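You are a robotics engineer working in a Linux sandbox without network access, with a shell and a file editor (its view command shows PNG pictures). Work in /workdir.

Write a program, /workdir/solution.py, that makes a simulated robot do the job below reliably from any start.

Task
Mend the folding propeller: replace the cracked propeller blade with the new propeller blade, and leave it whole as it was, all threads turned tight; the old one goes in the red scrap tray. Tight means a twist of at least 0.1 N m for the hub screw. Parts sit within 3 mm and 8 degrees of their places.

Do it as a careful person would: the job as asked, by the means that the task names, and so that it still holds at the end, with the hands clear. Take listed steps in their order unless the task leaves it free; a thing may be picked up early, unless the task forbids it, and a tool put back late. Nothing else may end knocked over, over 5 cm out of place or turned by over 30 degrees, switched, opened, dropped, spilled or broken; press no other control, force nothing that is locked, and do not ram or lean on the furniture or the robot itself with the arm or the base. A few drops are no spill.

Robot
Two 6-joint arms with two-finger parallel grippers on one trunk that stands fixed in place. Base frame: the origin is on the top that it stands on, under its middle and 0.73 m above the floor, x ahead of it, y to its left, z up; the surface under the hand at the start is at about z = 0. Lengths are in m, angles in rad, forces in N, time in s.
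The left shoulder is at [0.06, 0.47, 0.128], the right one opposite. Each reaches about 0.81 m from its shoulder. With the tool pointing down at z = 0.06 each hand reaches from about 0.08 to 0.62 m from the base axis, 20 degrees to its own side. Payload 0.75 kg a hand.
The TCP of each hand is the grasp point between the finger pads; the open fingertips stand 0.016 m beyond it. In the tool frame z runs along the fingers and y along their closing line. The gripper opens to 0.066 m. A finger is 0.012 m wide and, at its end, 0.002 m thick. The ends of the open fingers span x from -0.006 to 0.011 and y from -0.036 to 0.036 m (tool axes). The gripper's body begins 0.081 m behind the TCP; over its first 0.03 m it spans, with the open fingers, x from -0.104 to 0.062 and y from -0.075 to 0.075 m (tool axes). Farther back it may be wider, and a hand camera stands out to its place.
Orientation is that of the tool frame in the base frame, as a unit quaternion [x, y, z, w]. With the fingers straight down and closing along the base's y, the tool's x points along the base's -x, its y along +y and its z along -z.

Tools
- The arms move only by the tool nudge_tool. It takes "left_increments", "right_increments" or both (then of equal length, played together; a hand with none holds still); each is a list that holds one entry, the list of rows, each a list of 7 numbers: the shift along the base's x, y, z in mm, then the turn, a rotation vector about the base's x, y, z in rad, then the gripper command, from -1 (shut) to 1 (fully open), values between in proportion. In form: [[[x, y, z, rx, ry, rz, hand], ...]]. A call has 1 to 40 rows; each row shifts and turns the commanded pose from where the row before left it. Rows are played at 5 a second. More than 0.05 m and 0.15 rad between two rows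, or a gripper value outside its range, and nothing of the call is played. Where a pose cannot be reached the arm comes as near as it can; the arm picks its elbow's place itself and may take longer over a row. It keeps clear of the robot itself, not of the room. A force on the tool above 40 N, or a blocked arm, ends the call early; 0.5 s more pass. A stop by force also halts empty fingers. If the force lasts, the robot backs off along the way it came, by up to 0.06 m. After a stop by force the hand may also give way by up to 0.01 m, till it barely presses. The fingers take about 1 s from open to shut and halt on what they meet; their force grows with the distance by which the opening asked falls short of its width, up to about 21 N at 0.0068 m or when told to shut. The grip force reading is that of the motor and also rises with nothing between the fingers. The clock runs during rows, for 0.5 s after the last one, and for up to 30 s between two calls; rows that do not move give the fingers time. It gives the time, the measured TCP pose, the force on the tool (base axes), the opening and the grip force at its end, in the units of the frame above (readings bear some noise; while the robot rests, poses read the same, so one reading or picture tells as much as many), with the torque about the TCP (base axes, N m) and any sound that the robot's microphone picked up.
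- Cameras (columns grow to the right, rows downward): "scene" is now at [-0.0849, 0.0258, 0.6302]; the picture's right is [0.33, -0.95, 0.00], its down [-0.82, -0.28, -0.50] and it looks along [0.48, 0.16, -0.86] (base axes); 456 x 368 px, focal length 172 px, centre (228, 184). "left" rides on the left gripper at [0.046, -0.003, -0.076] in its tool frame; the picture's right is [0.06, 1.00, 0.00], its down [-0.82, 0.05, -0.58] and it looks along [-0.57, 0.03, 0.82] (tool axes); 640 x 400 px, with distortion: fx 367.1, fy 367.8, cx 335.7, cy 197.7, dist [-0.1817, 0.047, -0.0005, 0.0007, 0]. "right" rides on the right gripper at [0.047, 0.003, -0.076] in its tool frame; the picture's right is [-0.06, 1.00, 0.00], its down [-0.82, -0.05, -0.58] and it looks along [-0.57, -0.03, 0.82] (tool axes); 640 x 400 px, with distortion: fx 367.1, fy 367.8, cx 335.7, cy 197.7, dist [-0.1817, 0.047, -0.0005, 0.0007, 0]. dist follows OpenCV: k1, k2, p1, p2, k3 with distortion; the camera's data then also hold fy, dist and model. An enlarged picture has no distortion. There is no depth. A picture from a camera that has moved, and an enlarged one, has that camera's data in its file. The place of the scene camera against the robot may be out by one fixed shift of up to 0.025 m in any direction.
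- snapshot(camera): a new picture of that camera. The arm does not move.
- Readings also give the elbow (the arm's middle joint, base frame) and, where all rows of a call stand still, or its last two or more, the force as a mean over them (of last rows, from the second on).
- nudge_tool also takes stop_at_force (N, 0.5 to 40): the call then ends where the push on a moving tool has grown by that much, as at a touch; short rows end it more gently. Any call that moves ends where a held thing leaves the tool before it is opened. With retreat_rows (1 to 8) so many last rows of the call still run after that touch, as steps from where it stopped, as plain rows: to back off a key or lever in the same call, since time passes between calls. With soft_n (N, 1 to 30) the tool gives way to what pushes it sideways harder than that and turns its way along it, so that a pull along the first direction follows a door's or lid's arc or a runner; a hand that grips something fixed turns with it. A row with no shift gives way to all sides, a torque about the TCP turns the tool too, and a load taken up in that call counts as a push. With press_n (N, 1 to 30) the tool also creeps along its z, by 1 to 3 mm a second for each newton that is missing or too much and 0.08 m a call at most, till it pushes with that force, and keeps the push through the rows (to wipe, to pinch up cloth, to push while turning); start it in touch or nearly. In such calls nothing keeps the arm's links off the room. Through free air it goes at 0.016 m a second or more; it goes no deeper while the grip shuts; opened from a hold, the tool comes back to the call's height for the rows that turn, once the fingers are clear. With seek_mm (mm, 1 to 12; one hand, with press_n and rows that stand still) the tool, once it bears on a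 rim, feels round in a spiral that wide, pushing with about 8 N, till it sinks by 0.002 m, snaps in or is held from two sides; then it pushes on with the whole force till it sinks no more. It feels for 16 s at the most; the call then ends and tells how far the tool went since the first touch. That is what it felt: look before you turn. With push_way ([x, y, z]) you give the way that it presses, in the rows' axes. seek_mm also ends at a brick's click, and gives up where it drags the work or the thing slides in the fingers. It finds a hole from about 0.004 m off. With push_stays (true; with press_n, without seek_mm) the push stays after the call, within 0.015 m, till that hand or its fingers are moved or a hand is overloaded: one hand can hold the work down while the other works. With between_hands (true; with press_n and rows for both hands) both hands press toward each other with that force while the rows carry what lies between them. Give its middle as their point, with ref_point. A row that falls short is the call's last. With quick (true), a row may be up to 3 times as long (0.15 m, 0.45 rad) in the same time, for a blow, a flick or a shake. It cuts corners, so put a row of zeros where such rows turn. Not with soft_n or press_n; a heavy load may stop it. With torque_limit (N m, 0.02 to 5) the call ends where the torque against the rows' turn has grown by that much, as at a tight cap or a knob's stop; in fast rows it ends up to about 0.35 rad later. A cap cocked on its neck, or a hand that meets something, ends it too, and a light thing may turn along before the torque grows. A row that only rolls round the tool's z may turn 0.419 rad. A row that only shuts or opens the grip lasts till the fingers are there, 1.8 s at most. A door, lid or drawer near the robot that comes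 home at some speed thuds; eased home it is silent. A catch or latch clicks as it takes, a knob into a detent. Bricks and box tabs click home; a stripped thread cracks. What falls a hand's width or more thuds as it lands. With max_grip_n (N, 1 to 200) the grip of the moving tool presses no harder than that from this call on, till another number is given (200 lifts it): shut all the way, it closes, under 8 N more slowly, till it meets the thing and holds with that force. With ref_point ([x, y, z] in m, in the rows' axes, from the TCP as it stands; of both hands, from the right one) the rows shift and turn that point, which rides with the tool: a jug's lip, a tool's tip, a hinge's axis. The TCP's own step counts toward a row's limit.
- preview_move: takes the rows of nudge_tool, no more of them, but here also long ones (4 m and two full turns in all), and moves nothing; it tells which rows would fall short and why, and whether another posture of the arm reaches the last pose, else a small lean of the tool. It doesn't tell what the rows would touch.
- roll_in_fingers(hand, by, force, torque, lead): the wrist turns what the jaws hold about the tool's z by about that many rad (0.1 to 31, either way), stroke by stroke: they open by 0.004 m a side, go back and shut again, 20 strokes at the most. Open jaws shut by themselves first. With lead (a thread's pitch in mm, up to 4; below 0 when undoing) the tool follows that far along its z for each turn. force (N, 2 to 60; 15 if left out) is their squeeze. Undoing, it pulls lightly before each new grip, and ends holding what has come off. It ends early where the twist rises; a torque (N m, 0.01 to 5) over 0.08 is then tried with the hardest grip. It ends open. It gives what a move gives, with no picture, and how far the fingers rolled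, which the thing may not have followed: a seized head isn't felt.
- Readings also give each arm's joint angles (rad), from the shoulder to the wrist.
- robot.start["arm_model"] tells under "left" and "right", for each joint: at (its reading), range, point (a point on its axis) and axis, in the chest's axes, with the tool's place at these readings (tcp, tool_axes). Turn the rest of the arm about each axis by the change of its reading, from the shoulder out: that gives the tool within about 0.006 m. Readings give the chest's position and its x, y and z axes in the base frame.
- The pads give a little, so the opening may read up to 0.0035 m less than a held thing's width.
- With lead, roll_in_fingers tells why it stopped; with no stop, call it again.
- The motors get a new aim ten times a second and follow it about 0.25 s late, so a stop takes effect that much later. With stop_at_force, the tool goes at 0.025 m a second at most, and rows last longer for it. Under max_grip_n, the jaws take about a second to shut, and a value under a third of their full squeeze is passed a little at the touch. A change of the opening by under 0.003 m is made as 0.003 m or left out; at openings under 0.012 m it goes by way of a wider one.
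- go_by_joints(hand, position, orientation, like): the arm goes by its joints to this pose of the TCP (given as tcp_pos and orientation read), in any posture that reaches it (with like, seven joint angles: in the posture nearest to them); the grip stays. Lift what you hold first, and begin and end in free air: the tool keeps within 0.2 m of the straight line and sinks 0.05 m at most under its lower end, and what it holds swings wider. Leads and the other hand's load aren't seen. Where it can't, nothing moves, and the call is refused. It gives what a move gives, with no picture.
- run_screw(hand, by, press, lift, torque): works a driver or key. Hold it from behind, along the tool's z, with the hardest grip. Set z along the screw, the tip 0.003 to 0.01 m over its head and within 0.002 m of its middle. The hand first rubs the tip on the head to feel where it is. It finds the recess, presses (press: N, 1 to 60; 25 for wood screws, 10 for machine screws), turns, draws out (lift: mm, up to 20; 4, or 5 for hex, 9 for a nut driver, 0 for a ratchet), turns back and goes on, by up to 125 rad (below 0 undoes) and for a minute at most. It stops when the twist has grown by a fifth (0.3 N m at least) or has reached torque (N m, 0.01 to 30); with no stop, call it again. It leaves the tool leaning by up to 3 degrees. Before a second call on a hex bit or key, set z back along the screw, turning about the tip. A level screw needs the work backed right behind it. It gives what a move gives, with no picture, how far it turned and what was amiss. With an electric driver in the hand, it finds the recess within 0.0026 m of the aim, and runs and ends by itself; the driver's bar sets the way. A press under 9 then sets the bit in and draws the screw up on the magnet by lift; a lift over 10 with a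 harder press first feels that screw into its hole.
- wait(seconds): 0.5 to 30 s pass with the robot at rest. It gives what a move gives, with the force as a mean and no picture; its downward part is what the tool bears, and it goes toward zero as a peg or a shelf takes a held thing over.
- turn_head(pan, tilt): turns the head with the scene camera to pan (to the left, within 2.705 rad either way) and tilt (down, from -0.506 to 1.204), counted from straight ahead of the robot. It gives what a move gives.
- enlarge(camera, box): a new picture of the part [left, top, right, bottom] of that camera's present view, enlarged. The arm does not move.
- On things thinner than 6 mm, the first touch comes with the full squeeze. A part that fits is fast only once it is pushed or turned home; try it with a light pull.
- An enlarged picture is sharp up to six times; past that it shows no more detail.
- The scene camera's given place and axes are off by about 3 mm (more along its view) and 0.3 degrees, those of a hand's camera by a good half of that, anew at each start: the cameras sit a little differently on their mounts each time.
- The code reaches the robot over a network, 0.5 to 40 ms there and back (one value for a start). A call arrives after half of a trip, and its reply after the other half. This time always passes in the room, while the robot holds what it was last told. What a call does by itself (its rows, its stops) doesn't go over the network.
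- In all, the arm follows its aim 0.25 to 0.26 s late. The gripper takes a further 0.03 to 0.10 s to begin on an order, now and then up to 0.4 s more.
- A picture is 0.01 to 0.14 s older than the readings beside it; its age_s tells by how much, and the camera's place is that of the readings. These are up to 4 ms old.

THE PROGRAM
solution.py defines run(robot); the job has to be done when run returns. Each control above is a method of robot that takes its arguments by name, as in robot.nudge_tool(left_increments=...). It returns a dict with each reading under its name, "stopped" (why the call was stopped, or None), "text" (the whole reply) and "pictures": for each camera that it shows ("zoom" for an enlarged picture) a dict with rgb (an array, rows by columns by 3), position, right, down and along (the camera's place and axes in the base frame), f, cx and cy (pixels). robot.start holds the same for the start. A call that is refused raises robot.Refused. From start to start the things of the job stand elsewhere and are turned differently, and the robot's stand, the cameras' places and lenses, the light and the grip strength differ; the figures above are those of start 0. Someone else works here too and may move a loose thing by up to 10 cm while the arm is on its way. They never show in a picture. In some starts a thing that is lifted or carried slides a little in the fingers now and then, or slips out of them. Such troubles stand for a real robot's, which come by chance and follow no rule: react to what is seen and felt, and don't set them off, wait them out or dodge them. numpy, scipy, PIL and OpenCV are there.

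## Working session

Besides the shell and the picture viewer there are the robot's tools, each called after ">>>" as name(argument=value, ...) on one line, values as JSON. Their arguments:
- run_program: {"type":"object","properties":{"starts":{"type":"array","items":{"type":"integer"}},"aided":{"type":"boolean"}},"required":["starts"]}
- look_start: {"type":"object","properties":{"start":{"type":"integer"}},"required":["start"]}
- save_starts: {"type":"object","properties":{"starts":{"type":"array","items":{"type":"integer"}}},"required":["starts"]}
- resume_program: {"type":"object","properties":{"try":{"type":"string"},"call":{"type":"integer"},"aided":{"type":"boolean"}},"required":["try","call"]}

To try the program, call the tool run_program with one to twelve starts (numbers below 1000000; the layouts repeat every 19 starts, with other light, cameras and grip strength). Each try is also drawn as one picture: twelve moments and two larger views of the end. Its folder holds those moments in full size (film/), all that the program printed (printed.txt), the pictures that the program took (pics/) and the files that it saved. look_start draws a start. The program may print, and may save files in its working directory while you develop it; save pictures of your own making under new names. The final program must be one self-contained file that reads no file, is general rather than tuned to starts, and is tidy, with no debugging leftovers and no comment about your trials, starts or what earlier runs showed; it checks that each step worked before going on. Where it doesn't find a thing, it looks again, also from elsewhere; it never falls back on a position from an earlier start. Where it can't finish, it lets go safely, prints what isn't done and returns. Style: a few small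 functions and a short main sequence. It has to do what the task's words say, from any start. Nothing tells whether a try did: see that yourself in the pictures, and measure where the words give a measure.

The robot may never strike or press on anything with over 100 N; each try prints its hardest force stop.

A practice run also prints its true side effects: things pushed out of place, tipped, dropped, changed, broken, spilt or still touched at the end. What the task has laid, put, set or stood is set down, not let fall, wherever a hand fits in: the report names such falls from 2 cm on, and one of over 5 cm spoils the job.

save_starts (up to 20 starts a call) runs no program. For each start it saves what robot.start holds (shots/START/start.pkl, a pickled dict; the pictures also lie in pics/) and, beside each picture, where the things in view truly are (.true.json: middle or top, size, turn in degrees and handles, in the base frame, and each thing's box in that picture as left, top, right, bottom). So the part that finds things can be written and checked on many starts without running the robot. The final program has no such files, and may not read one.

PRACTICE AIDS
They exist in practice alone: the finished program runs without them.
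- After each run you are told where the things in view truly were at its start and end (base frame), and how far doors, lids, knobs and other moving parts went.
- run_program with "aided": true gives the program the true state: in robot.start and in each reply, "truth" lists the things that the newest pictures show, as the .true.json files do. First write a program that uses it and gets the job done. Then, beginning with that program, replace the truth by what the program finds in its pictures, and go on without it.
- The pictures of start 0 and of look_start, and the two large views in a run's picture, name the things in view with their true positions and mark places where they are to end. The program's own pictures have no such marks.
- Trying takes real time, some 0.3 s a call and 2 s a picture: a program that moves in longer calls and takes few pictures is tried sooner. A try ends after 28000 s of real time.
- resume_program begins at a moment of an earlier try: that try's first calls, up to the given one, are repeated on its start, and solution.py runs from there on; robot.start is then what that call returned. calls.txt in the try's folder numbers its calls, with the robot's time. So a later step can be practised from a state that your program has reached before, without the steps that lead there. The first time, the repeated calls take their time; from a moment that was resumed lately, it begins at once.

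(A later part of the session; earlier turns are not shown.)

```bash
cd /workdir; cat drv.py; tail -22 runs/061_start10/solution.py; grep -n "1314\.\| 653\.8" runs/080_start10/calls.txt; grep -n "^def \|^class \|^[A-Z_]* = " runs/061_start10/solution.py | sed -n '38,100p' | cut -c1-110
```

```text
UP=pose(turn=(0,np.pi/2,0))@pose((-157,0,0))
COLLAR=[(handle([(-20, 12.2), (-8, 13.3), (-2, 12), (2, 7)])+(55,0,-15.5),'yellow')]
STRIP=[(np.vstack([grid([110],(-3,3),(-.1,.1)),grid([153.5],(-2.75,2.75),(-.1,.1))]),'dark')]
def syaw(robot,y,last=[0]):
    for a in robot.snapshot(camera='right')['truth']:
        if a['name']=='hub screw' and abs(a['centre'][1]*1e3-y)<12: last[0]=int(a['yaw'])
    return last[0]
def drv_pick(robot,b):
    R=b.right;D=b.driver;D.outlines=DRIVER;R.opening=66
    R.go(above(R.pose,60));R.swing(D.pose@down(-75,0,110));D.put(D.pose,lying(4,.05));sight(R,D,least=.2)
    G=down(-50,0,17.5,0,-.3)@pose((0,0,-7))
    R.go(D.pose@G@pose((0,0,-35)));show(R,'pre',D.pose@G);sight(R,D,least=.2);R.go(D.pose@G,8);R.trim(D.pose@G,2,tries=2)
    R.jaws(44);R.jaws(0);show(R,'shut',D.pose@G);D.put(inv(down(0,0,0,0,-.3)@pose((0,0,-8))),(2,.7,2,0,.05,.09),R);D.local=D.local@pose((-5,0,0));R.go(above(R.pose,30),6);R.go(above(R.pose,90));assert R.gap>20
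def drv_set(robot,b,y,yaw=-60):
    R=b.right;D=b.driver
    S=lambda z,x=0:b.jig.pose@flat(x,y,z,np.radians(yaw))@UP@inv(D.local)
    P=lambda:apply(D.pose,(157,0,0))
    R.sync(S(150));R.go(S(130));R.go(S(105,-8));sight(R,b.jig,HUB+BASE,least=.2)
    fit(R.look(apply(D.pose,(130,0,0)),200),D,COLLAR+STRIP,.15);R.go(S(95,-10))
    for w in (70,25): v=R.look(P(),w);fit(v,D,STRIP,.2);fit(v,b.jig,HUB[1:],.2)
    R.go(S(86));tip=apply(D.local,(157,0,0));LOUD[0]=0
    for z in (84,81,79,77.5,76):
        R.trim(S(z),.7,tip,tries=4 if z>80 else 1);v=R.look(P(),25);fit(v,b.jig,HUB[1:],.2)
    save(v,placed(D,STRIP),pts=P())
    H=lambda p:b.jig.pose@down(0,y,78+152,np.radians(yaw),p)@pose((0,0,-8))
    k=dict(press_n=6,push_way=[0,0,-1])
    R.play([R.q]*3,**k);R.follow([H(p) for p in np.linspace(1.27,0,29)],**k)
    Q=b.jig.pose[:3,3]+(0,y,80)
    for i in range(4):
        fit(R.look(Q,50),b.jig,HUB[1:],.2);T=H(0);T[2,3]=R.pose[2,3];R.follow([R.pose,plus(R.pose,.6*minus(T,R.pose))])
    show(R,'pre',T);save(R.look(Q,40));R.aim=R.q
def drv_log(robot,b,y,d,n):
    R=b.right;o=[]
    for i in range(n):
        R.roll((d,0));o.append('%d:%.0f'%(syaw(robot,b.jig.pose[1,3]+y),-100*np.array(R.reply['right_moment'])@R.read[:3,2]))
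    print(' '.join(o),R.reply['right_wrist_force'],R.gap)
    R.go(S(86));tip=apply(D.local,(157,0,0));LOUD[0]=0
    for z in (84,81,79,77.5,76):
        R.trim(S(z),.7,tip,tries=4 if z>80 else 1);v=R.look(P(),25);fit(v,b.jig,HUB[1:],.2)
    save(v,placed(D,STRIP),pts=P())
    H=lambda p:b.jig.pose@down(0,y,78+152,np.radians(yaw),p)@pose((0,0,-8))
    k=dict(press_n=6,push_way=[0,0,-1])
    R.play([R.q]*3,**k);R.follow([H(p) for p in np.linspace(1.27,0,29)],**k)
    Q=b.jig.pose[:3,3]+(0,y,80)
    for i in range(4):
        fit(R.look(Q,50),b.jig,HUB[1:],.2);T=H(0);T[2,3]=R.pose[2,3];R.follow([R.pose,plus(R.pose,.6*minus(T,R.pose))])
    show(R,'pre',T);save(R.look(Q,40));R.aim=R.q
def drv_log(robot,b,y,d,n):
    R=b.right;o=[]
    for i in range(n):
        R.roll((d,0));o.append('%d:%.0f'%(syaw(robot,b.jig.pose[1,3]+y),-100*np.array(R.reply['right_moment'])@R.read[:3,2]))
    print(' '.join(o),R.reply['right_wrist_force'],R.gap)
def run(robot):
    b=restore(robot,'053_start10/state.pkl');R=b.right;J=b.jig
    R.jaws(18);G=down(0,-19.5,91,np.pi/2+.5)
    R.go(J.pose@above(G,2));R.go(J.pose@above(G,-3),3);R.jaws(0);R.roll((.96,0),rate=.08);R.jaws(18);print(syaw(robot,-118))
    drv_pick(robot,b);drv_set(robot,b,-18);keep(b)
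    drv_log(robot,b,-18,-.07,40)
403:403 653.8 s wait
842:842 1314.0 s wait
374:class Arm:
583:def handle(profile):
591:def aerofoil(profile):
595:BASE = [(grid((-30, 30), (-180, 180), (0, 6)), 'blue')] + [
597:CAP = [(lathe([(26.7, 0), (26.7, 7.3), (14.5, 14.3)]), 'orange'),
599:HUB = [(lathe([(27, 72), (27, 75.3), (26.3, 76)]), 'any'), (lathe([(7.5, 76), (7.5, 87.5)]), 'any'),
601:TRAY = [(grid((-115, 115), (-37.5, 37.5), (0, 22)), 'red')]
602:DRIVER = [(handle([(-102, 7), (-100, 12), (-96, 15.5), (-90, 16.8), (-84, 17)]), 'yellow'),
606:BLADE = [(lathe([(12, 0), (12, 10)]), 'solid'),
609:JIG_MARKS = [(grid((-24, -18), np.r_[-150:-59:15, 60:151:15], [6]), 'blue'), (lathe([(10, 88), (20, 88)], 
611:TRAY_MARKS = [(grid(np.r_[-108:109:18], (-28, 0, 28), [15]), 'red'), (grid((-130, 130), (-20, 0, 20), [15]
612:DRIVER_MARKS = [(grid((-95, -89), (-8, 0, 8), [18]), 'yellow'), (grid((-13, -5), (-6, 0, 6), [18]), 'yello
615:BLADE_MARKS = [(grid((150, 155, 160), (-2, 2), [5]), 'orange'),
622:SAFE_Z = 170
625:class Bench:
639:def calibrate_fingers(arm):
646:def survey(bench):
664:def middle(thing, outlines):
669:def sight(arm, thing, outlines=None, width=None, least=.4):
674:def close_in(arm, thing, goal, heights, outlines=None, width=None, slack=1.):
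684:def attach(thing, arm, sigma):
688:def detach(thing):
694:def pr(d): return str(np.round(np.r_[d[:3],np.degrees(d[3:])],1))
695:def save(v,outlines=(),name='o',pts=None):
703:def fit(view,body,outlines=None,least=.4):
710:def show(a,tag='',T=None):
712:def truths(robot,cam='scene'): return robot.snapshot(camera=cam).get('truth',[])
713:def truth(robot,*names,cam='scene'):
716:class _P(pickle.Pickler):
721:def keep(obj,name='state'): _P(open(name+'.pkl','wb')).dump(obj)
722:def restore(robot,f):
728:def _t(s,r):
735:def syaw(robot,y,last=[0]):
739:def drv_pick(robot,b):
745:def drv_set(robot,b,y,yaw=-60):
763:def drv_log(robot,b,y,d,n):
768:def run(robot):
```

```bash
cd /workdir && wc -l *.py && cat mk
```

```text
   598 core.py
    63 dev.py
    36 drv.py
    30 e.py
    15 e_drv.py
    19 e_fing.py
    21 e_full.py
   433 job.py
    52 lib0.py
   169 lib1.py
   198 lib2.py
    46 models.py
  1170 solution.py
    15 t1.py
     8 t2.py
    11 t3.py
  2884 total
#!/bin/bash
cd /workdir; touch job.py; cat core.py models.py job.py dev.py e.py > solution.py
```

```bash
cd /workdir && cat core.py
```

```text
"""Mend the folding propeller.  Lengths are in mm, angles in rad, poses are 4 x 4 matrices."""
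from collections import namedtuple
from copy import copy
from functools import cached_property

import cv2
import numpy as np
from numpy.linalg import inv, norm, solve
from scipy.linalg import block_diag
from scipy.ndimage import map_coordinates
from scipy.spatial.transform import Rotation


class Failure(Exception):
    """A step did not work and cannot be retried."""


# ---------------------------------------------------------------- geometry

def pose(place=(0, 0, 0), turn=(0, 0, 0)):
    T = np.eye(4)
    T[:3, :3] = Rotation.from_rotvec(turn).as_matrix()
    T[:3, 3] = place
    return T


def frame(place, axes):
    return pose(place, Rotation.from_matrix(np.transpose(axes)).as_rotvec())


def flat(x, y, z=0, yaw=0):
    return pose((x, y, z), (0, 0, yaw))


def down(x, y, z, yaw=0, pitch=0):
    """A tool pose with the fingers down; the camera looks along the yaw."""
    return flat(x, y, z, yaw) @ pose(turn=(0, np.pi + pitch, 0))


def above(T, height):
    return flat(0, 0, height) @ T


def apply(T, points):
    return np.asarray(points, float) @ T[:3, :3].T + T[:3, 3]


def minus(A, B):
    """The shift and the turn, in base axes, that take B to A."""
    return np.r_[A[:3, 3] - B[:3, 3], Rotation.from_matrix(A[:3, :3] @ B[:3, :3].T).as_rotvec()]


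def plus(T, step):
    moved = pose(turn=step[3:]) @ T
    moved[:3, 3] = T[:3, 3] + step[:3]
    return moved


def yaw_of(T):
    return np.arctan2(T[1, 0], T[0, 0])


def wrap(angle):
    return (angle + np.pi) % (2 * np.pi) - np.pi


def adjoint(T):
    """Turns small motions in T's own axes into twists about the base origin."""
    R = T[:3, :3]
    return np.block([[R, np.cross(T[:3, 3], R.T).T], [np.zeros((3, 3)), R]])


def lathe(profile, x=0, y=0, n=48):
    angle = np.arange(n) * 2 * np.pi / n
    return np.vstack([np.c_[x + r * np.cos(angle), y + r * np.sin(angle), np.full(n, z)] for r, z in profile])


def grid(xs, ys, zs):
    return np.array([(x, y, z) for x in xs for y in ys for z in zs], float)


# ---------------------------------------------------------------- what is known of poses

class Belief:
    """One Kalman filter over the errors of the arms, the cameras and the things."""

    def __init__(self):
        self.cov = np.zeros((0, 0))
        self.members = []

    def enrol(self, member, sigma):
        member.slot = np.arange(len(sigma)) + len(self.cov)
        self.cov = block_diag(self.cov, np.diag(np.square(sigma)))
        self.members.append(member)

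    def fade(self, slot, keep, sigma):
        self.cov[slot] *= keep
        self.cov[:, slot] *= keep
        self.cov[slot, slot] += np.square(sigma)

    def correct(self, step):
        for member in self.members:
            member.correct(step[member.slot])


class Body:
    """A rigid thing whose uncertain pose rides on a parent: the table, an arm or another body."""

    def __init__(self, belief, name='', outlines=(), marks=()):
        self.belief, self.name, self.outlines, self.marks = belief, name, outlines, marks
        self.parent, self.local = None, pose()
        belief.enrol(self, np.zeros(6))

    def put(self, local, sigma, parent=None):
        self.parent, self.local = parent, local
        self.belief.fade(self.slot, 0, sigma)

    def correct(self, step):
        self.local = self.local @ pose(step[:3], step[3:])

    @property
    def pose(self):
        return self.parent.pose @ self.local if self.parent else self.local

    def twists(self):
        G = self.parent.twists() if self.parent else np.zeros((6, len(self.belief.cov)))
        G[:, self.slot] = adjoint(self.pose)
        return G


def lying(shift, turn):
    """The uncertainty of a thing that rests on a level surface."""
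    return shift, shift, .3, .002, .002, turn


# ---------------------------------------------------------------- pictures

MAT_COLOUR = np.array([.285, .385, .33])
EDGE_CHANNELS = dict(light=(1, 1, 1), dark=(-1, -1, -1), any=(1, 1, 1), orange=(2, 0, -2),
                     red=(2, -2, 0), blue=(0, -4, 4), solid=(5, -6, 1))


def white_balance(rgb):
    """Channel gains that give the green mat its usual colour."""
    pixels = rgb.reshape(-1, 3) + 1.
    mat = np.median(pixels[(pixels[:, 1] > 1.12 * pixels[:, 0]) & (pixels[:, 1] > pixels[:, 2])], axis=0)
    return MAT_COLOUR * mat.sum() / mat


class View:
    """A picture and the camera body that took it."""

    def __init__(self, picture, eye, gains):
        self.eye, self.dist = eye, picture.get('dist')
        self.focal = np.array([picture['f'], picture.get('fy', picture['f'])])
        self.centre = np.array([picture['cx'], picture['cy']]) - .5
        self.image = cv2.GaussianBlur((picture['rgb'] * gains).astype(np.float32), (0, 0), .7)
        self.size = np.array(self.image.shape[1::-1])
        self.clear = np.zeros(self.image.shape[:2], np.uint8)
        self.clear[2:-2, 2:-2] = 1

    def without(self, hulls):
        """The same view with the parts behind these hulls left out."""
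        view = copy(self)
        view.clear = self.clear.copy()
        for hull in hulls:
            cv2.fillPoly(view.clear, [self.pixels(self.rim(hull)[0], 1.3).astype(np.int32)], 0)
        return view

    def pixels(self, P, limit=2.):
        """Pixels of points that are given in the camera's axes."""
        x = P[..., :2] / np.maximum(P[..., 2:], 1)
        if self.dist is not None:
            k1, k2, p1, p2, _ = self.dist
            a, b = x[..., :1], x[..., 1:]
            r2 = np.minimum(a * a + b * b, limit ** 2)
            skew = np.concatenate([2 * p1 * a * b + p2 * (r2 + 2 * a * a), p1 * (r2 + 2 * b * b) + 2 * p2 * a * b], -1)
            x = x * (1 + k1 * r2 + k2 * r2 * r2) + skew
        return x * self.focal + self.centre

    def project(self, points):
        return self.pixels(apply(inv(self.eye.pose), points))

    def shows(self, u):
        return map_coordinates(self.clear, [u[..., 1], u[..., 0]], order=0) > 0

    def rim(self, hull, step=5):
        """Points along the silhouette of a convex hull, and its tangents, in the camera's axes."""
        P = apply(inv(self.eye.pose), hull)
        P[:, 2] = np.maximum(P[:, 2], 5)
        u = (P[:, :2] / P[:, 2:] * self.focal).astype(np.float32)
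        ring = cv2.convexHull(u, returnPoints=False).ravel()
        length = norm(u[np.roll(ring, -1)] - u[ring], axis=1) + 1e-6
        ends = np.cumsum(length)
        count = int(np.clip(ends[-1] / step, 12, 400))
        along = (np.arange(count) + .5) * ends[-1] / count
        i = np.searchsorted(ends, along)
        A, B, w = P[ring[i]], P[np.roll(ring, -1)[i]], ((ends[i] - along) / length[i])[:, None]
        w = w / A[:, 2:] / (w / A[:, 2:] + (1 - w) / B[:, 2:])
        return A * w + B * (1 - w), B - A

    def outline(self, hull):
        """The visible silhouette: its points in space, their pixels and their outward normals."""
        P, tangent = self.rim(hull)
        u = self.pixels(P)
        t = self.pixels(P + 1e-4 * tangent) - u
        t /= norm(t, axis=1, keepdims=True) + 1e-12
        seen = self.shows(u)
        return apply(self.eye.pose, P[seen]), u[seen], np.c_[t[:, 1], -t[:, 0]][seen]

    @cached_property
    def channels(self):
        level = cv2.blur(self.image.sum(2), (41, 41)) + 60
        return {name: self.image @ np.float32(mix) / level for name, mix in EDGE_CHANNELS.items()}

    @cached_property
    def colours(self):
        """How much each pixel looks like each colour, from 0 to 1."""
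        r, g, b = np.moveaxis(self.image / (self.image.sum(2, keepdims=True) + 15), 2, 0)
        mat = np.minimum((g - r - .03) / .04, (g - b) / .025)
        raw = dict(mat=mat, solid=1 - mat, blue=(b - g - .02) / .04, grey=(.07 - np.abs(r - g)) / .03,
                   orange=np.minimum((r - g - .06) / .08, (g - b - .04) / .05),
                   red=np.minimum((r - g - .12) / .1, (.13 - g + b) / .05),
                   pale=np.minimum(1 - mat, (.12 - r + g) / .04))
        return {name: np.clip(value, 0, 1) for name, value in raw.items()}

    def chart(self, colour, xs, ys, z):
        """A map of one colour on a level plane; what is hidden counts as half."""
        u = self.project(np.dstack([*np.meshgrid(xs, ys, indexing='ij'), np.full((len(xs), len(ys)), z)]))
        value = map_coordinates(self.colours[colour], [u[..., 1], u[..., 0]], order=1)
        return np.where(self.shows(u), value, .5).astype(np.float32)

    def edges(self, channel, u, normal, reach):
        """The strongest fitting edge along each normal, and whether there is one."""
        s = np.arange(-reach - 1, reach + 1.01, .5)
        line = u[:, None] + s[:, None] * normal[:, None]
        profile = map_coordinates(self.channels[channel], [line[..., 1], line[..., 0]], order=1, mode='nearest')
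        drop, s = (profile[:, :-4] - profile[:, 4:]) * self.shows(line[:, 2:-2]), s[2:-2]
        if channel == 'any':
            drop = np.abs(drop)
        k = np.clip((drop * (1 - .4 * (s / reach) ** 2)).argmax(1), 1, len(s) - 2)
        a, b, c = (drop[np.arange(len(u)), k + i] for i in (-1, 0, 1))
        offset = s[k] + .5 * np.clip(.5 * (a - c) / np.minimum(a - 2 * b + c, -1e-9), -1, 1)
        return offset, (b > .04) & (np.abs(s[k]) < reach - .6)

    def best_shift(self, outlines, radius):
        """The shift in pixels at which the outlines lie best on the picture's edges."""
        step = max(1, radius // 30)
        shifts = np.arange(-radius, radius + 1, step)
        score = np.zeros((len(shifts), len(shifts)))
        for channel in {channel for _, channel in outlines}:
            slope = np.array(np.gradient(cv2.GaussianBlur(self.channels[channel], (0, 0), .7 * step + .3)))
            slope *= self.clear / (norm(slope, axis=0) + .02 / step)
            gy, gx = np.pad(slope, ((0, 0), (radius, radius), (radius, radius)))
            for hull in (hull for hull, name in outlines if name == channel):
                _, u, normal = self.outline(hull)
                for (x, y), (nx, ny) in zip(np.round(u).astype(int), normal):
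                    window = np.s_[y:y + 2 * radius + 1:step, x:x + 2 * radius + 1:step]
                    drop = -gx[window] * nx - gy[window] * ny
                    score += (drop if channel == 'any' else np.maximum(drop, 0)) ** 4
        row, column = np.unravel_index(score.argmax(), score.shape)
        return np.array([shifts[column], shifts[row]])


def placed(body, outlines):
    return [(apply(body.pose, hull), channel) for hull, channel in outlines]


def pixel_slopes(view, points):
    """How the pixels of points move with a twist about the base origin: n x 2 x 6."""
    u = view.project(points)
    slope = np.stack([(view.project(points + 1e-3 * axis) - u) / 1e-3 for axis in np.eye(3)], -1)
    return np.concatenate([slope, np.cross(points[:, None], slope)], -1)


def fit(view, body, outlines=None, least=.4):
    """Corrects the belief so that the body's outlines match the picture; tells whether they do."""
    belief, outlines = body.belief, outlines or body.outlines
    total, share = np.zeros(len(belief.cov)), 0
    middle = apply(body.pose, [np.vstack([hull for hull, _ in outlines]).mean(0)])
    slope = pixel_slopes(view, middle)[0] @ (body.twists() - view.eye.twists())
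    radius = int(min(3 * np.sqrt(np.diag(slope @ belief.cov @ slope.T).max()) + 4, 110))
    shift = view.best_shift(placed(body, outlines), radius)
    pixel = max(.6, .25 * view.focal[0] / norm(middle - view.eye.pose[:3, 3]))
    for reach in [r for r in (20, 14, 9) if r < radius / 3] + [max(r, 2 + pixel) for r in (6, 4, 3, 2.5)]:
        found, count = [], 0
        for hull, channel in placed(body, outlines):
            points, u, normal = view.outline(hull)
            offset, good = view.edges(channel, u + shift, normal, reach)
            found.append(np.c_[points, normal, offset + normal @ shift][good])
            count += len(u)
        found = np.vstack(found)
        if len(found) < 8:
            share = 0
            break
        A = np.einsum('ni,nij->nj', found[:, 3:5], pixel_slopes(view, found[:, :3]))
        G = body.twists() - view.eye.twists()
        spread, wanted = G @ belief.cov @ G.T, found[:, 5] + A @ G @ total
        miss, shift = found[:, 5] - found[:, 3:5] @ shift, np.zeros(2)
        for scale in np.geomspace(reach, max(reach / 6, .6, pixel / 2), 8):
            weight = (1 + (miss / scale) ** 2) ** -2 / pixel ** 2 * min(.5, 30 / len(found))
            info = A.T @ (A * weight[:, None])
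            gain = belief.cov @ G.T @ inv(np.eye(6) + info @ spread)
            step = gain @ A.T @ (weight * wanted)
            miss = wanted - A @ G @ step
        belief.correct(step - total)
        total, share = step, np.sum(np.abs(miss) < .4 + pixel) / count
    if share >= least:
        belief.cov -= gain @ info @ G @ belief.cov
        belief.cov = (belief.cov + belief.cov.T) / 2
    else:
        belief.correct(-total)
    return share >= least


def find(view, body, centre, radius, yaws=np.arange(-np.pi, np.pi, .035), cell=2):
    """Searches a square of the table for the body's colour marks; gives the best pose and its score."""
    margin = int(max(norm(points[:, :2], axis=1).max() for points, _ in body.marks) / cell) + 1
    side = 2 * int(radius / cell) + 1
    offsets = (np.arange(side + 2 * margin) - margin - side // 2) * cell
    xs, ys = centre[0] + offsets, centre[1] + offsets
    charts = [view.chart(colour, xs, ys, points[0, 2]) for points, colour in body.marks]
    best = (0, 0, 0, 0)
    for yaw in yaws:
        score = 1
        for chart, (points, _) in zip(charts, body.marks):
            cells = np.round(apply(flat(0, 0, 0, yaw), points)[:, :2] / cell).astype(int) + margin
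            score = score * sum(chart[i:i + side, j:j + side] for i, j in cells) / len(cells)
        i, j = np.unravel_index(score.argmax(), score.shape)
        best = max(best, (score[i, j], xs[i + margin], ys[j + margin], yaw))
    return flat(best[1], best[2], 0, best[3]), best[0] ** (1 / len(charts))


def camera_pose(picture):
    return frame(1000 * np.array(picture['position']), [picture[k] for k in ('right', 'down', 'along')])


def zoom_box(view, point, width):
    """The part of a full view that spans so many mm around a point."""
    half = width / 2 * view.focal[0] / norm(point - view.eye.pose[:3, 3]) * view.size / view.size[0]
    half = half * np.clip(half[0], view.size[0] / 12, view.size[0] / 2) / half[0]
    middle = np.clip(view.project(point), half, view.size - half)
    return [int(a) for a in np.r_[middle - half, middle + half]]


class Head:
    """The scene camera."""

    def __init__(self, robot, belief):
        self.robot, self.eye = robot, Body(belief)
        robot.turn_head(pan=0, tilt=.95)
        picture = self.robot.snapshot(camera='scene')['pictures']['scene']
        self.eye.put(camera_pose(picture), (14, 14, 14, .006, .006, .006))
        self.gains = white_balance(picture['rgb'])
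        self.wide = View(picture, self.eye, self.gains)

    def look(self, point, width):
        picture = self.robot.enlarge(camera='scene', box=zoom_box(self.wide, point, width))['pictures']['zoom']
        return View(picture, self.eye, self.gains)


# ---------------------------------------------------------------- arms

JOINTS = [0, 1, 3, 4, 5, 6]
SAG, FRICTION_BAND = np.array([[0, -10, -8, 0, 2, 0], [1.8, 12, 9, 2.6, 3, 2]]) / 1000
JITTER = np.array([.7, 1.5, 1.5, 1, 1, 1]) / 1000
OFFSET_SIGMA = np.array([.035, .025, .025, .04, .05, .04])
FLEX_SIGMA = np.array([2, 3, 3, 4, 5, 4]) / 1000
FULL_OPEN = 66
JOINT_MARGIN = np.array([.02, .1, .2, .1, .08, .05])
STRAIGHT_ELBOW, WRIST = .45, np.array([0, 0, -200, 1])


def finger(gap, side, length, margin=0):
    """The hull of one finger, in the tool's axes, from its tip back by so many mm."""
    return np.vstack([grid((-1.3 - .3 * back - margin, 9 + .185 * back + margin),
                           side * (gap / 2 + np.array([.07 * back - margin, 1.6 + .4 * back + margin])),
                           [16 - back]) for back in (0, length)])


class Arm:
    """One arm.  q is what the motors read and offset what lies between q and the links.

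    A joint rests where its aim is q + sag, and moves once the aim is a friction band beyond that.
    """

    def __init__(self, robot, belief, side):
        self.robot, self.belief, self.side = robot, belief, side
        model, chest = robot.start['arm_model'][side], np.array(robot.start['chest position'])
        self.zero, self.limits = np.array(model['at'])[JOINTS], np.array(model['range'])[JOINTS]
        self.pivots = 1000 * (np.array(model['point'])[JOINTS] + chest)
        self.axes = np.array([axis / norm(axis) for axis in np.array(model['axis'])[JOINTS]])
        self.tool = frame(1000 * (model['tcp'] + chest), model['tool_axes'])
        self.error, self.sag, self.band, self.opening = np.zeros(12), SAG, FRICTION_BAND, FULL_OPEN
        belief.enrol(self, np.r_[OFFSET_SIGMA, FLEX_SIGMA])
        self.take(robot.start)
        self.aim, self.q_seen, self.lost = self.q + self.sag, self.q, True
        picture = robot.start['pictures'][side]
        self.eye, self.gains = Body(belief), white_balance(picture['rgb'])
        self.eye.put(inv(self.pose) @ camera_pose(picture), (2, 2, 2, .003, .003, .003), self)
        self.wide = View(picture, self.eye, self.gains)
        self.limits[2, 0] = STRAIGHT_ELBOW
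        self.limit_swing()

    def limit_swing(self):
        """Finds how far the shoulder may swing toward the trunk."""
        free, blocked = self.q[0], 2.
        for _ in range(8):
            swing = (free + blocked) / 2
            rows = self.rows([np.r_[angle, self.q[1:]] for angle in np.linspace(self.q[0], swing, 6)], [FULL_OPEN] * 6)
            if 'every row is in reach' in self.robot.preview_move(**{self.side + '_increments': [rows]}):
                free = swing
            else:
                blocked = swing
        self.limits[0, 1] = free

    def forward(self, q):
        """The tool pose at these joint angles, and each joint's twist."""
        T, twists = np.eye(4), []
        for pivot, axis, angle in zip(self.pivots, self.axes, q - self.zero):
            way = T[:3, :3] @ axis
            twists.append(np.r_[np.cross(apply(T, pivot), way), way])
            T = T @ pose(pivot, axis * angle) @ pose(-pivot)
        return T @ self.tool, np.transpose(twists)

    def jacobian(self, q, point=(0, 0, 0)):
        T, J = self.forward(q)
        T = T @ pose(point)
        return T, np.vstack([J[:3] + np.cross(J[3:].T, T[:3, 3]).T, J[3:]])

    def inverse(self, T, q):
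        scale = np.repeat([.001, 1], 3)
        for _ in range(40):
            now, J = self.jacobian(q)
            miss, J = minus(T, now) * scale, J * scale[:, None]
            if norm(miss) < 1e-6:
                break
            step = solve(J.T @ J + 1e-5 * np.eye(6), J.T @ miss)
            q = q + step / max(1, np.abs(step).max() / .3)
        return q

    def correct(self, step):
        self.error = self.error + step

    @property
    def offset(self):
        return self.error[:6] + self.error[6:]

    @property
    def pose(self):
        return self.forward(self.q + self.offset)[0]

    def twists(self):
        G = np.zeros((6, len(self.belief.cov)))
        G[:, self.slot] = np.tile(self.forward(self.q + self.offset)[1], 2)
        return G

    def take(self, reply):
        self.reply, self.q = reply, np.array(reply[self.side + '_joint angles'])[JOINTS]
        self.gap = 1000 * reply[self.side + '_finger_gap']
        return reply

    def look(self, point=None, width=None, past_fingers=True):
        """A picture of the hand's camera, enlarged round a point if one is given."""
        self.take(self.robot.wait(seconds=.5))
        if point is None:
            picture = self.robot.snapshot(camera=self.side)['pictures'][self.side]
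        else:
            picture = self.robot.enlarge(camera=self.side, box=zoom_box(self.wide, point, width))['pictures']['zoom']
        keep = np.exp(-norm((self.q - self.q_seen) * [1, 1, 1, 1, 1, .3]) / .5 - .02)
        self.belief.fade(self.slot[6:], keep, FLEX_SIGMA * np.sqrt(1 - keep ** 2))
        self.error[6:] *= keep
        self.q_seen = self.q
        fingers = [apply(self.pose, finger(self.gap, side, 72, .7)) for side in (-1, 1) if past_fingers]
        return View(picture, self.eye, self.gains).without(fingers)

    def rows(self, aims, openings):
        poses = [self.forward(aim)[0] for aim in [self.aim, *aims]]
        return [[*map(float, minus(B, A)), float(np.clip(2 * opening / FULL_OPEN - 1, -1, 1))]
                for A, B, opening in zip(poses, poses[1:], openings)]

    def send(self, aims, openings=None, **options):
        """Plays a list of joint aims; gives the reason of an early stop, if any."""
        openings = openings or [self.opening] * len(aims)
        for i in range(0, len(aims), 40):
            rows = self.rows(aims[i:i + 40], openings[i:i + 40])
            stop = self.take(self.robot.nudge_tool(**{self.side + '_increments': [rows]}, **options))['stopped']
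            self.aim, self.opening = aims[i:i + 40][-1], openings[i:i + 40][-1]
            if stop:
                self.aim, self.lost = self.q + self.sag, True
                return stop
        return None

    def sync(self):
        """Sets the aim by the joints, in free air, after which it is known exactly."""
        self.aim, self.lost = self.q + self.sag, False
        T = self.forward(self.aim)[0]
        self.take(self.robot.go_by_joints(hand=self.side, position=list(T[:3, 3] / 1000),
                                          orientation=list(Rotation.from_matrix(T[:3, :3]).as_quat()),
                                          like=list(np.insert(self.aim, 2, 0))))

    def solve(self, T, q):
        return self.inverse(T, q + self.offset) - self.offset

    def plan(self, T, margin=1.):
        """The joint angles for a pose, or None where it is not in easy reach."""
        q = self.solve(T, np.array([.9, .2, 1.4, 0, 1.4, 0]))
        q[5] = wrap(q[5])
        room = margin * JOINT_MARGIN
        within = np.all((q > self.limits[:, 0] + room) & (q < self.limits[:, 1] - room))
        return q if within and norm(minus(T, self.forward(q + self.offset)[0])) < .01 else None

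    def may_reach(self, poses):
        """A quick first check of many poses, by the place of the wrist."""
        x, y, z = ((poses @ WRIST)[:, :3] - self.pivots[1]).T
        swing = np.arctan2(y, x) * self.axes[0, 2] - self.offset[0]
        return (swing < self.limits[0, 1] - JOINT_MARGIN[0]) & (norm([x, y, z], axis=0) < 580)

    def play(self, qs, free=True):
        """Runs through joint angles and rests at the last; moves in free air teach the sag and the friction."""
        start, way, aims = self.q, np.zeros(6), []
        for before, q in zip([start, *qs], qs):
            way = np.clip(way + (q - before) / .0006, -1, 1)
            aims.append(q + self.sag + way * self.band)
        stop = self.send(aims + aims[-1:] + [qs[-1] + self.sag])
        if free and not self.lost:
            miss = np.clip(qs[-1] - self.q, -.015, .015) * (np.abs(way) == 1) * [.4, .8, .8, .4, .4, .4]
            local = np.exp(-norm((self.q - start)[:3]) / .2) / 2
            self.sag = self.sag + miss * (1 - local)
            self.band = np.clip(self.band + miss * way * local, .3 * FRICTION_BAND, 2 * FRICTION_BAND)
        return stop

    def line(self, T, step):
        A, qs = self.pose, [self.q]
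        way = minus(T, A)
        count = int(np.ceil(max(norm(way[:3]) / step, norm(way[3:]) / .1, 1)))
        for share in np.arange(1, count + 1) / count:
            qs.append(self.solve(plus(A, way * share), qs[-1]))
        return qs[1:]

    def go(self, T, step=25):
        return self.play(self.line(T, step))

    def press(self, T, step=2):
        """Goes toward a pose that may lie beyond what the hand touches: each mm beyond makes about 0.75 N."""
        return self.play(self.line(T, step), free=False)

    def wiggle(self, size=3):
        """Circles the aim, which frees the joints from their friction and lets a part slide off a chamfer."""
        T = self.pose
        steps = [self.solve(flat(size * np.cos(a), size * np.sin(a)) @ T, self.q) - self.q for a in np.arange(8) * np.pi / 2]
        self.send([self.aim + step + np.sign(step) * self.band * .7 for step in steps] + [self.aim])

    def swing(self, T, step=30):
        """Goes to a pose in free air, at an even height and within the joints' limits."""
        q, height = self.plan(T, .3), self.pose[2, 3]
        if q is None:
            raise Failure(f'the {self.side} arm cannot reach {T[:3, 3].round()}')
        poses = [self.forward(between)[0] for between in np.linspace(self.q, q, 9)]
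        ways = np.array([minus(B, A) for A, B in zip(poses, poses[1:])])
        count = int(8 * max(norm(ways[:, :3], axis=1).max() / step, norm(ways[:, 3:], axis=1).max() / .11)) + 1
        qs = []
        for between, z in zip(np.linspace(self.q, q, count + 1), np.linspace(height, T[2, 3], count + 1)):
            there = self.forward(between + self.offset)[0]
            qs.append(self.solve(above(there, max(z - there[2, 3], 0)), between))
        stop = self.play(qs[1:])
        if stop or np.abs(self.q - q).max() > .06:
            raise Failure(f'the {self.side} arm was held up on its way: {stop}')

    def trim(self, T, slack=1., point=(0, 0, 0), tries=3):
        """Closes in on a pose, each time with the few joints that do so best; tells whether it got there."""
        weight = 1 / (slack * np.array([.4, .4, 1.3, .015, .015, .007]))
        subsets = [[j for j in range(6) if bits >> j & 1] for bits in range(1, 64)]
        for attempt in range(tries + 1):
            now, J = self.jacobian(self.q + self.offset, point)
            miss, J = minus(T @ pose(point), now) * weight, J * weight[:, None]
            if norm(miss) < 1.3 or attempt == tries or norm(miss[:3] / weight[:3]) > 15:
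                return norm(miss) < 3
            options = []
            for use in subsets:
                step = np.zeros(6)
                step[use] = solve(J[:, use].T @ J[:, use] + np.eye(len(use)) / .03 ** 2, J[:, use].T @ miss)
                cost = norm(miss - J @ step) ** 2 + norm(step / .03) ** 2 + norm((J * JITTER)[:, use]) ** 2
                options.append((cost, tuple(step)))
            self.play([self.q + min(options)[1]])

    def roll(self, *moves, rate=.14, **options):
        """Turns the last joint alone through pairs of angle and opening."""
        aims, openings = [self.aim], []
        for angle, opening in moves:
            count = max(1, int(np.ceil(abs(angle) / rate)))
            aims += [aims[-1] + np.eye(6)[5] * angle * i / count for i in range(1, count + 1)]
            openings += [opening] * count
        return self.send(aims[1:], openings, **options)

    def jaws(self, opening, **options):
        self.send([self.aim], [opening], **options)
        return self.gap
```

```bash
cd /workdir && cat models.py
```

```text
# ---------------------------------------------------------------- the things: convex hulls, each with its kind of edge

def aerofoil(profile):
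    return np.vstack([grid([x], (-half, half), [z]) for x, half, z in profile])


def moved(T, outlines):
    return [(apply(T, hull), channel) for hull, channel in outlines]


def toned(outlines, channel):
    return [(hull, channel) for hull, _ in outlines]


BASE = [(grid((-30, 30), (-180, 180), (0, 6)), 'blue')] + [
    (lathe([(4.3, 8.4)], x, y), 'light') for x in (-19.5, 19.5) for y in (-110, 110)]
MOTOR = [(lathe([(32.5, 52), (32.5, 60.5), (31, 62)]), 'solid')]
RING = lathe([(11.4, 0), (12, .6), (12, 9.4), (11.4, 10)])
BARE_HUB = MOTOR + [(lathe([(3, 62), (3, 97), (1.9, 99)]), 'dark'), (RING + (0, 18, 62), 'dark')]
FORK = [(grid((13 * side, 17.5 * side), (-164, -152), (62, 70.5)), 'any') for side in (-1, 1)]
CAP = [(lathe([(26.7, 0), (26.7, 7.3), (14.5, 14.3)]), 'orange'),
       (lathe([(14, 14), (14, 25), (11.4, 31.2), (6.5, 34.3), (2, 36)]), 'orange')]
PLATE = [(lathe([(27, 0), (27, 3.3), (26.3, 4)]), 'any'), (lathe([(7.5, 4), (7.5, 15.5)]), 'any')]
SCREW = [(lathe([(5.25, 0), (5.25, 2.7), (4.4, 4)]), 'any')]
TRAY = [(grid((-115, 115), (-37.5, 37.5), (0, 22)), 'red')]
BLADE = [(RING, 'any'), (lathe([(5.2, 10)]), 'any'),
         (aerofoil([(33, 12.2, 3.5), (43, 15.2, 3.5), (58, 16.5, 3), (76, 16.3, 3), (104, 14.2, 2.5), (125, 12.2, 2),
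                    (150, 8.6, 2), (162, 5.9, 1.5), (168, 1.5, 1.5)]), 'any')]
LOOSE_BLADE = toned(BLADE[::2], 'solid') + BLADE[1:2]

CAP_SEAT, PLATE_SEAT, BLADE_SEAT = flat(0, 0, 75), flat(0, 0, 72, np.pi / 2), flat(0, -18, 62, -np.pi / 2)
JIG_TOP = np.vstack([lathe([(32.5, 62), (3, 99)], n=12), grid((-17, 17), np.r_[-180:181:20], [72])])

# Points of a thing and round it, with the colour that each group shows.
JIG_MARKS = [(grid((-24, -18), np.r_[-150:-59:15, 60:151:15], [6]), 'blue'), (lathe([(10, 88), (20, 88)], n=8), 'orange'),
             (grid([-42], np.r_[-170:171:20], [0]), 'mat')]
TRAY_MARKS = [(grid(np.r_[-108:109:18], (-28, 0, 28), [15]), 'red'), (grid((-130, 130), (-20, 0, 20), [15]), 'mat')]
CAP_MARKS = [(lathe([(10, 10), (20, 10)], n=12), 'orange'), (lathe([(42, 0)], n=16), 'mat')]
PLATE_MARKS = [(lathe([(10, 4), (22, 4)], n=12), 'grey'), (lathe([(34, 2)], n=16), 'mat')]
BLADE_MARKS = [(lathe([(8.5, 10)], n=10), 'solid'),
               (np.vstack([grid(np.r_[18:140:12], [0], [4]), grid((60, 80, 100), (-10, 10), [4])]), 'solid'),
               (np.vstack([grid(np.r_[0:161:20], (-24, 24), [4]), grid((-22, 178), (-8, 0, 8), [4]),
                           grid([20], (-15, 15), [4])]), 'mat')]
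TIP = grid((146, 152, 158), (-3, 3), [3])
```

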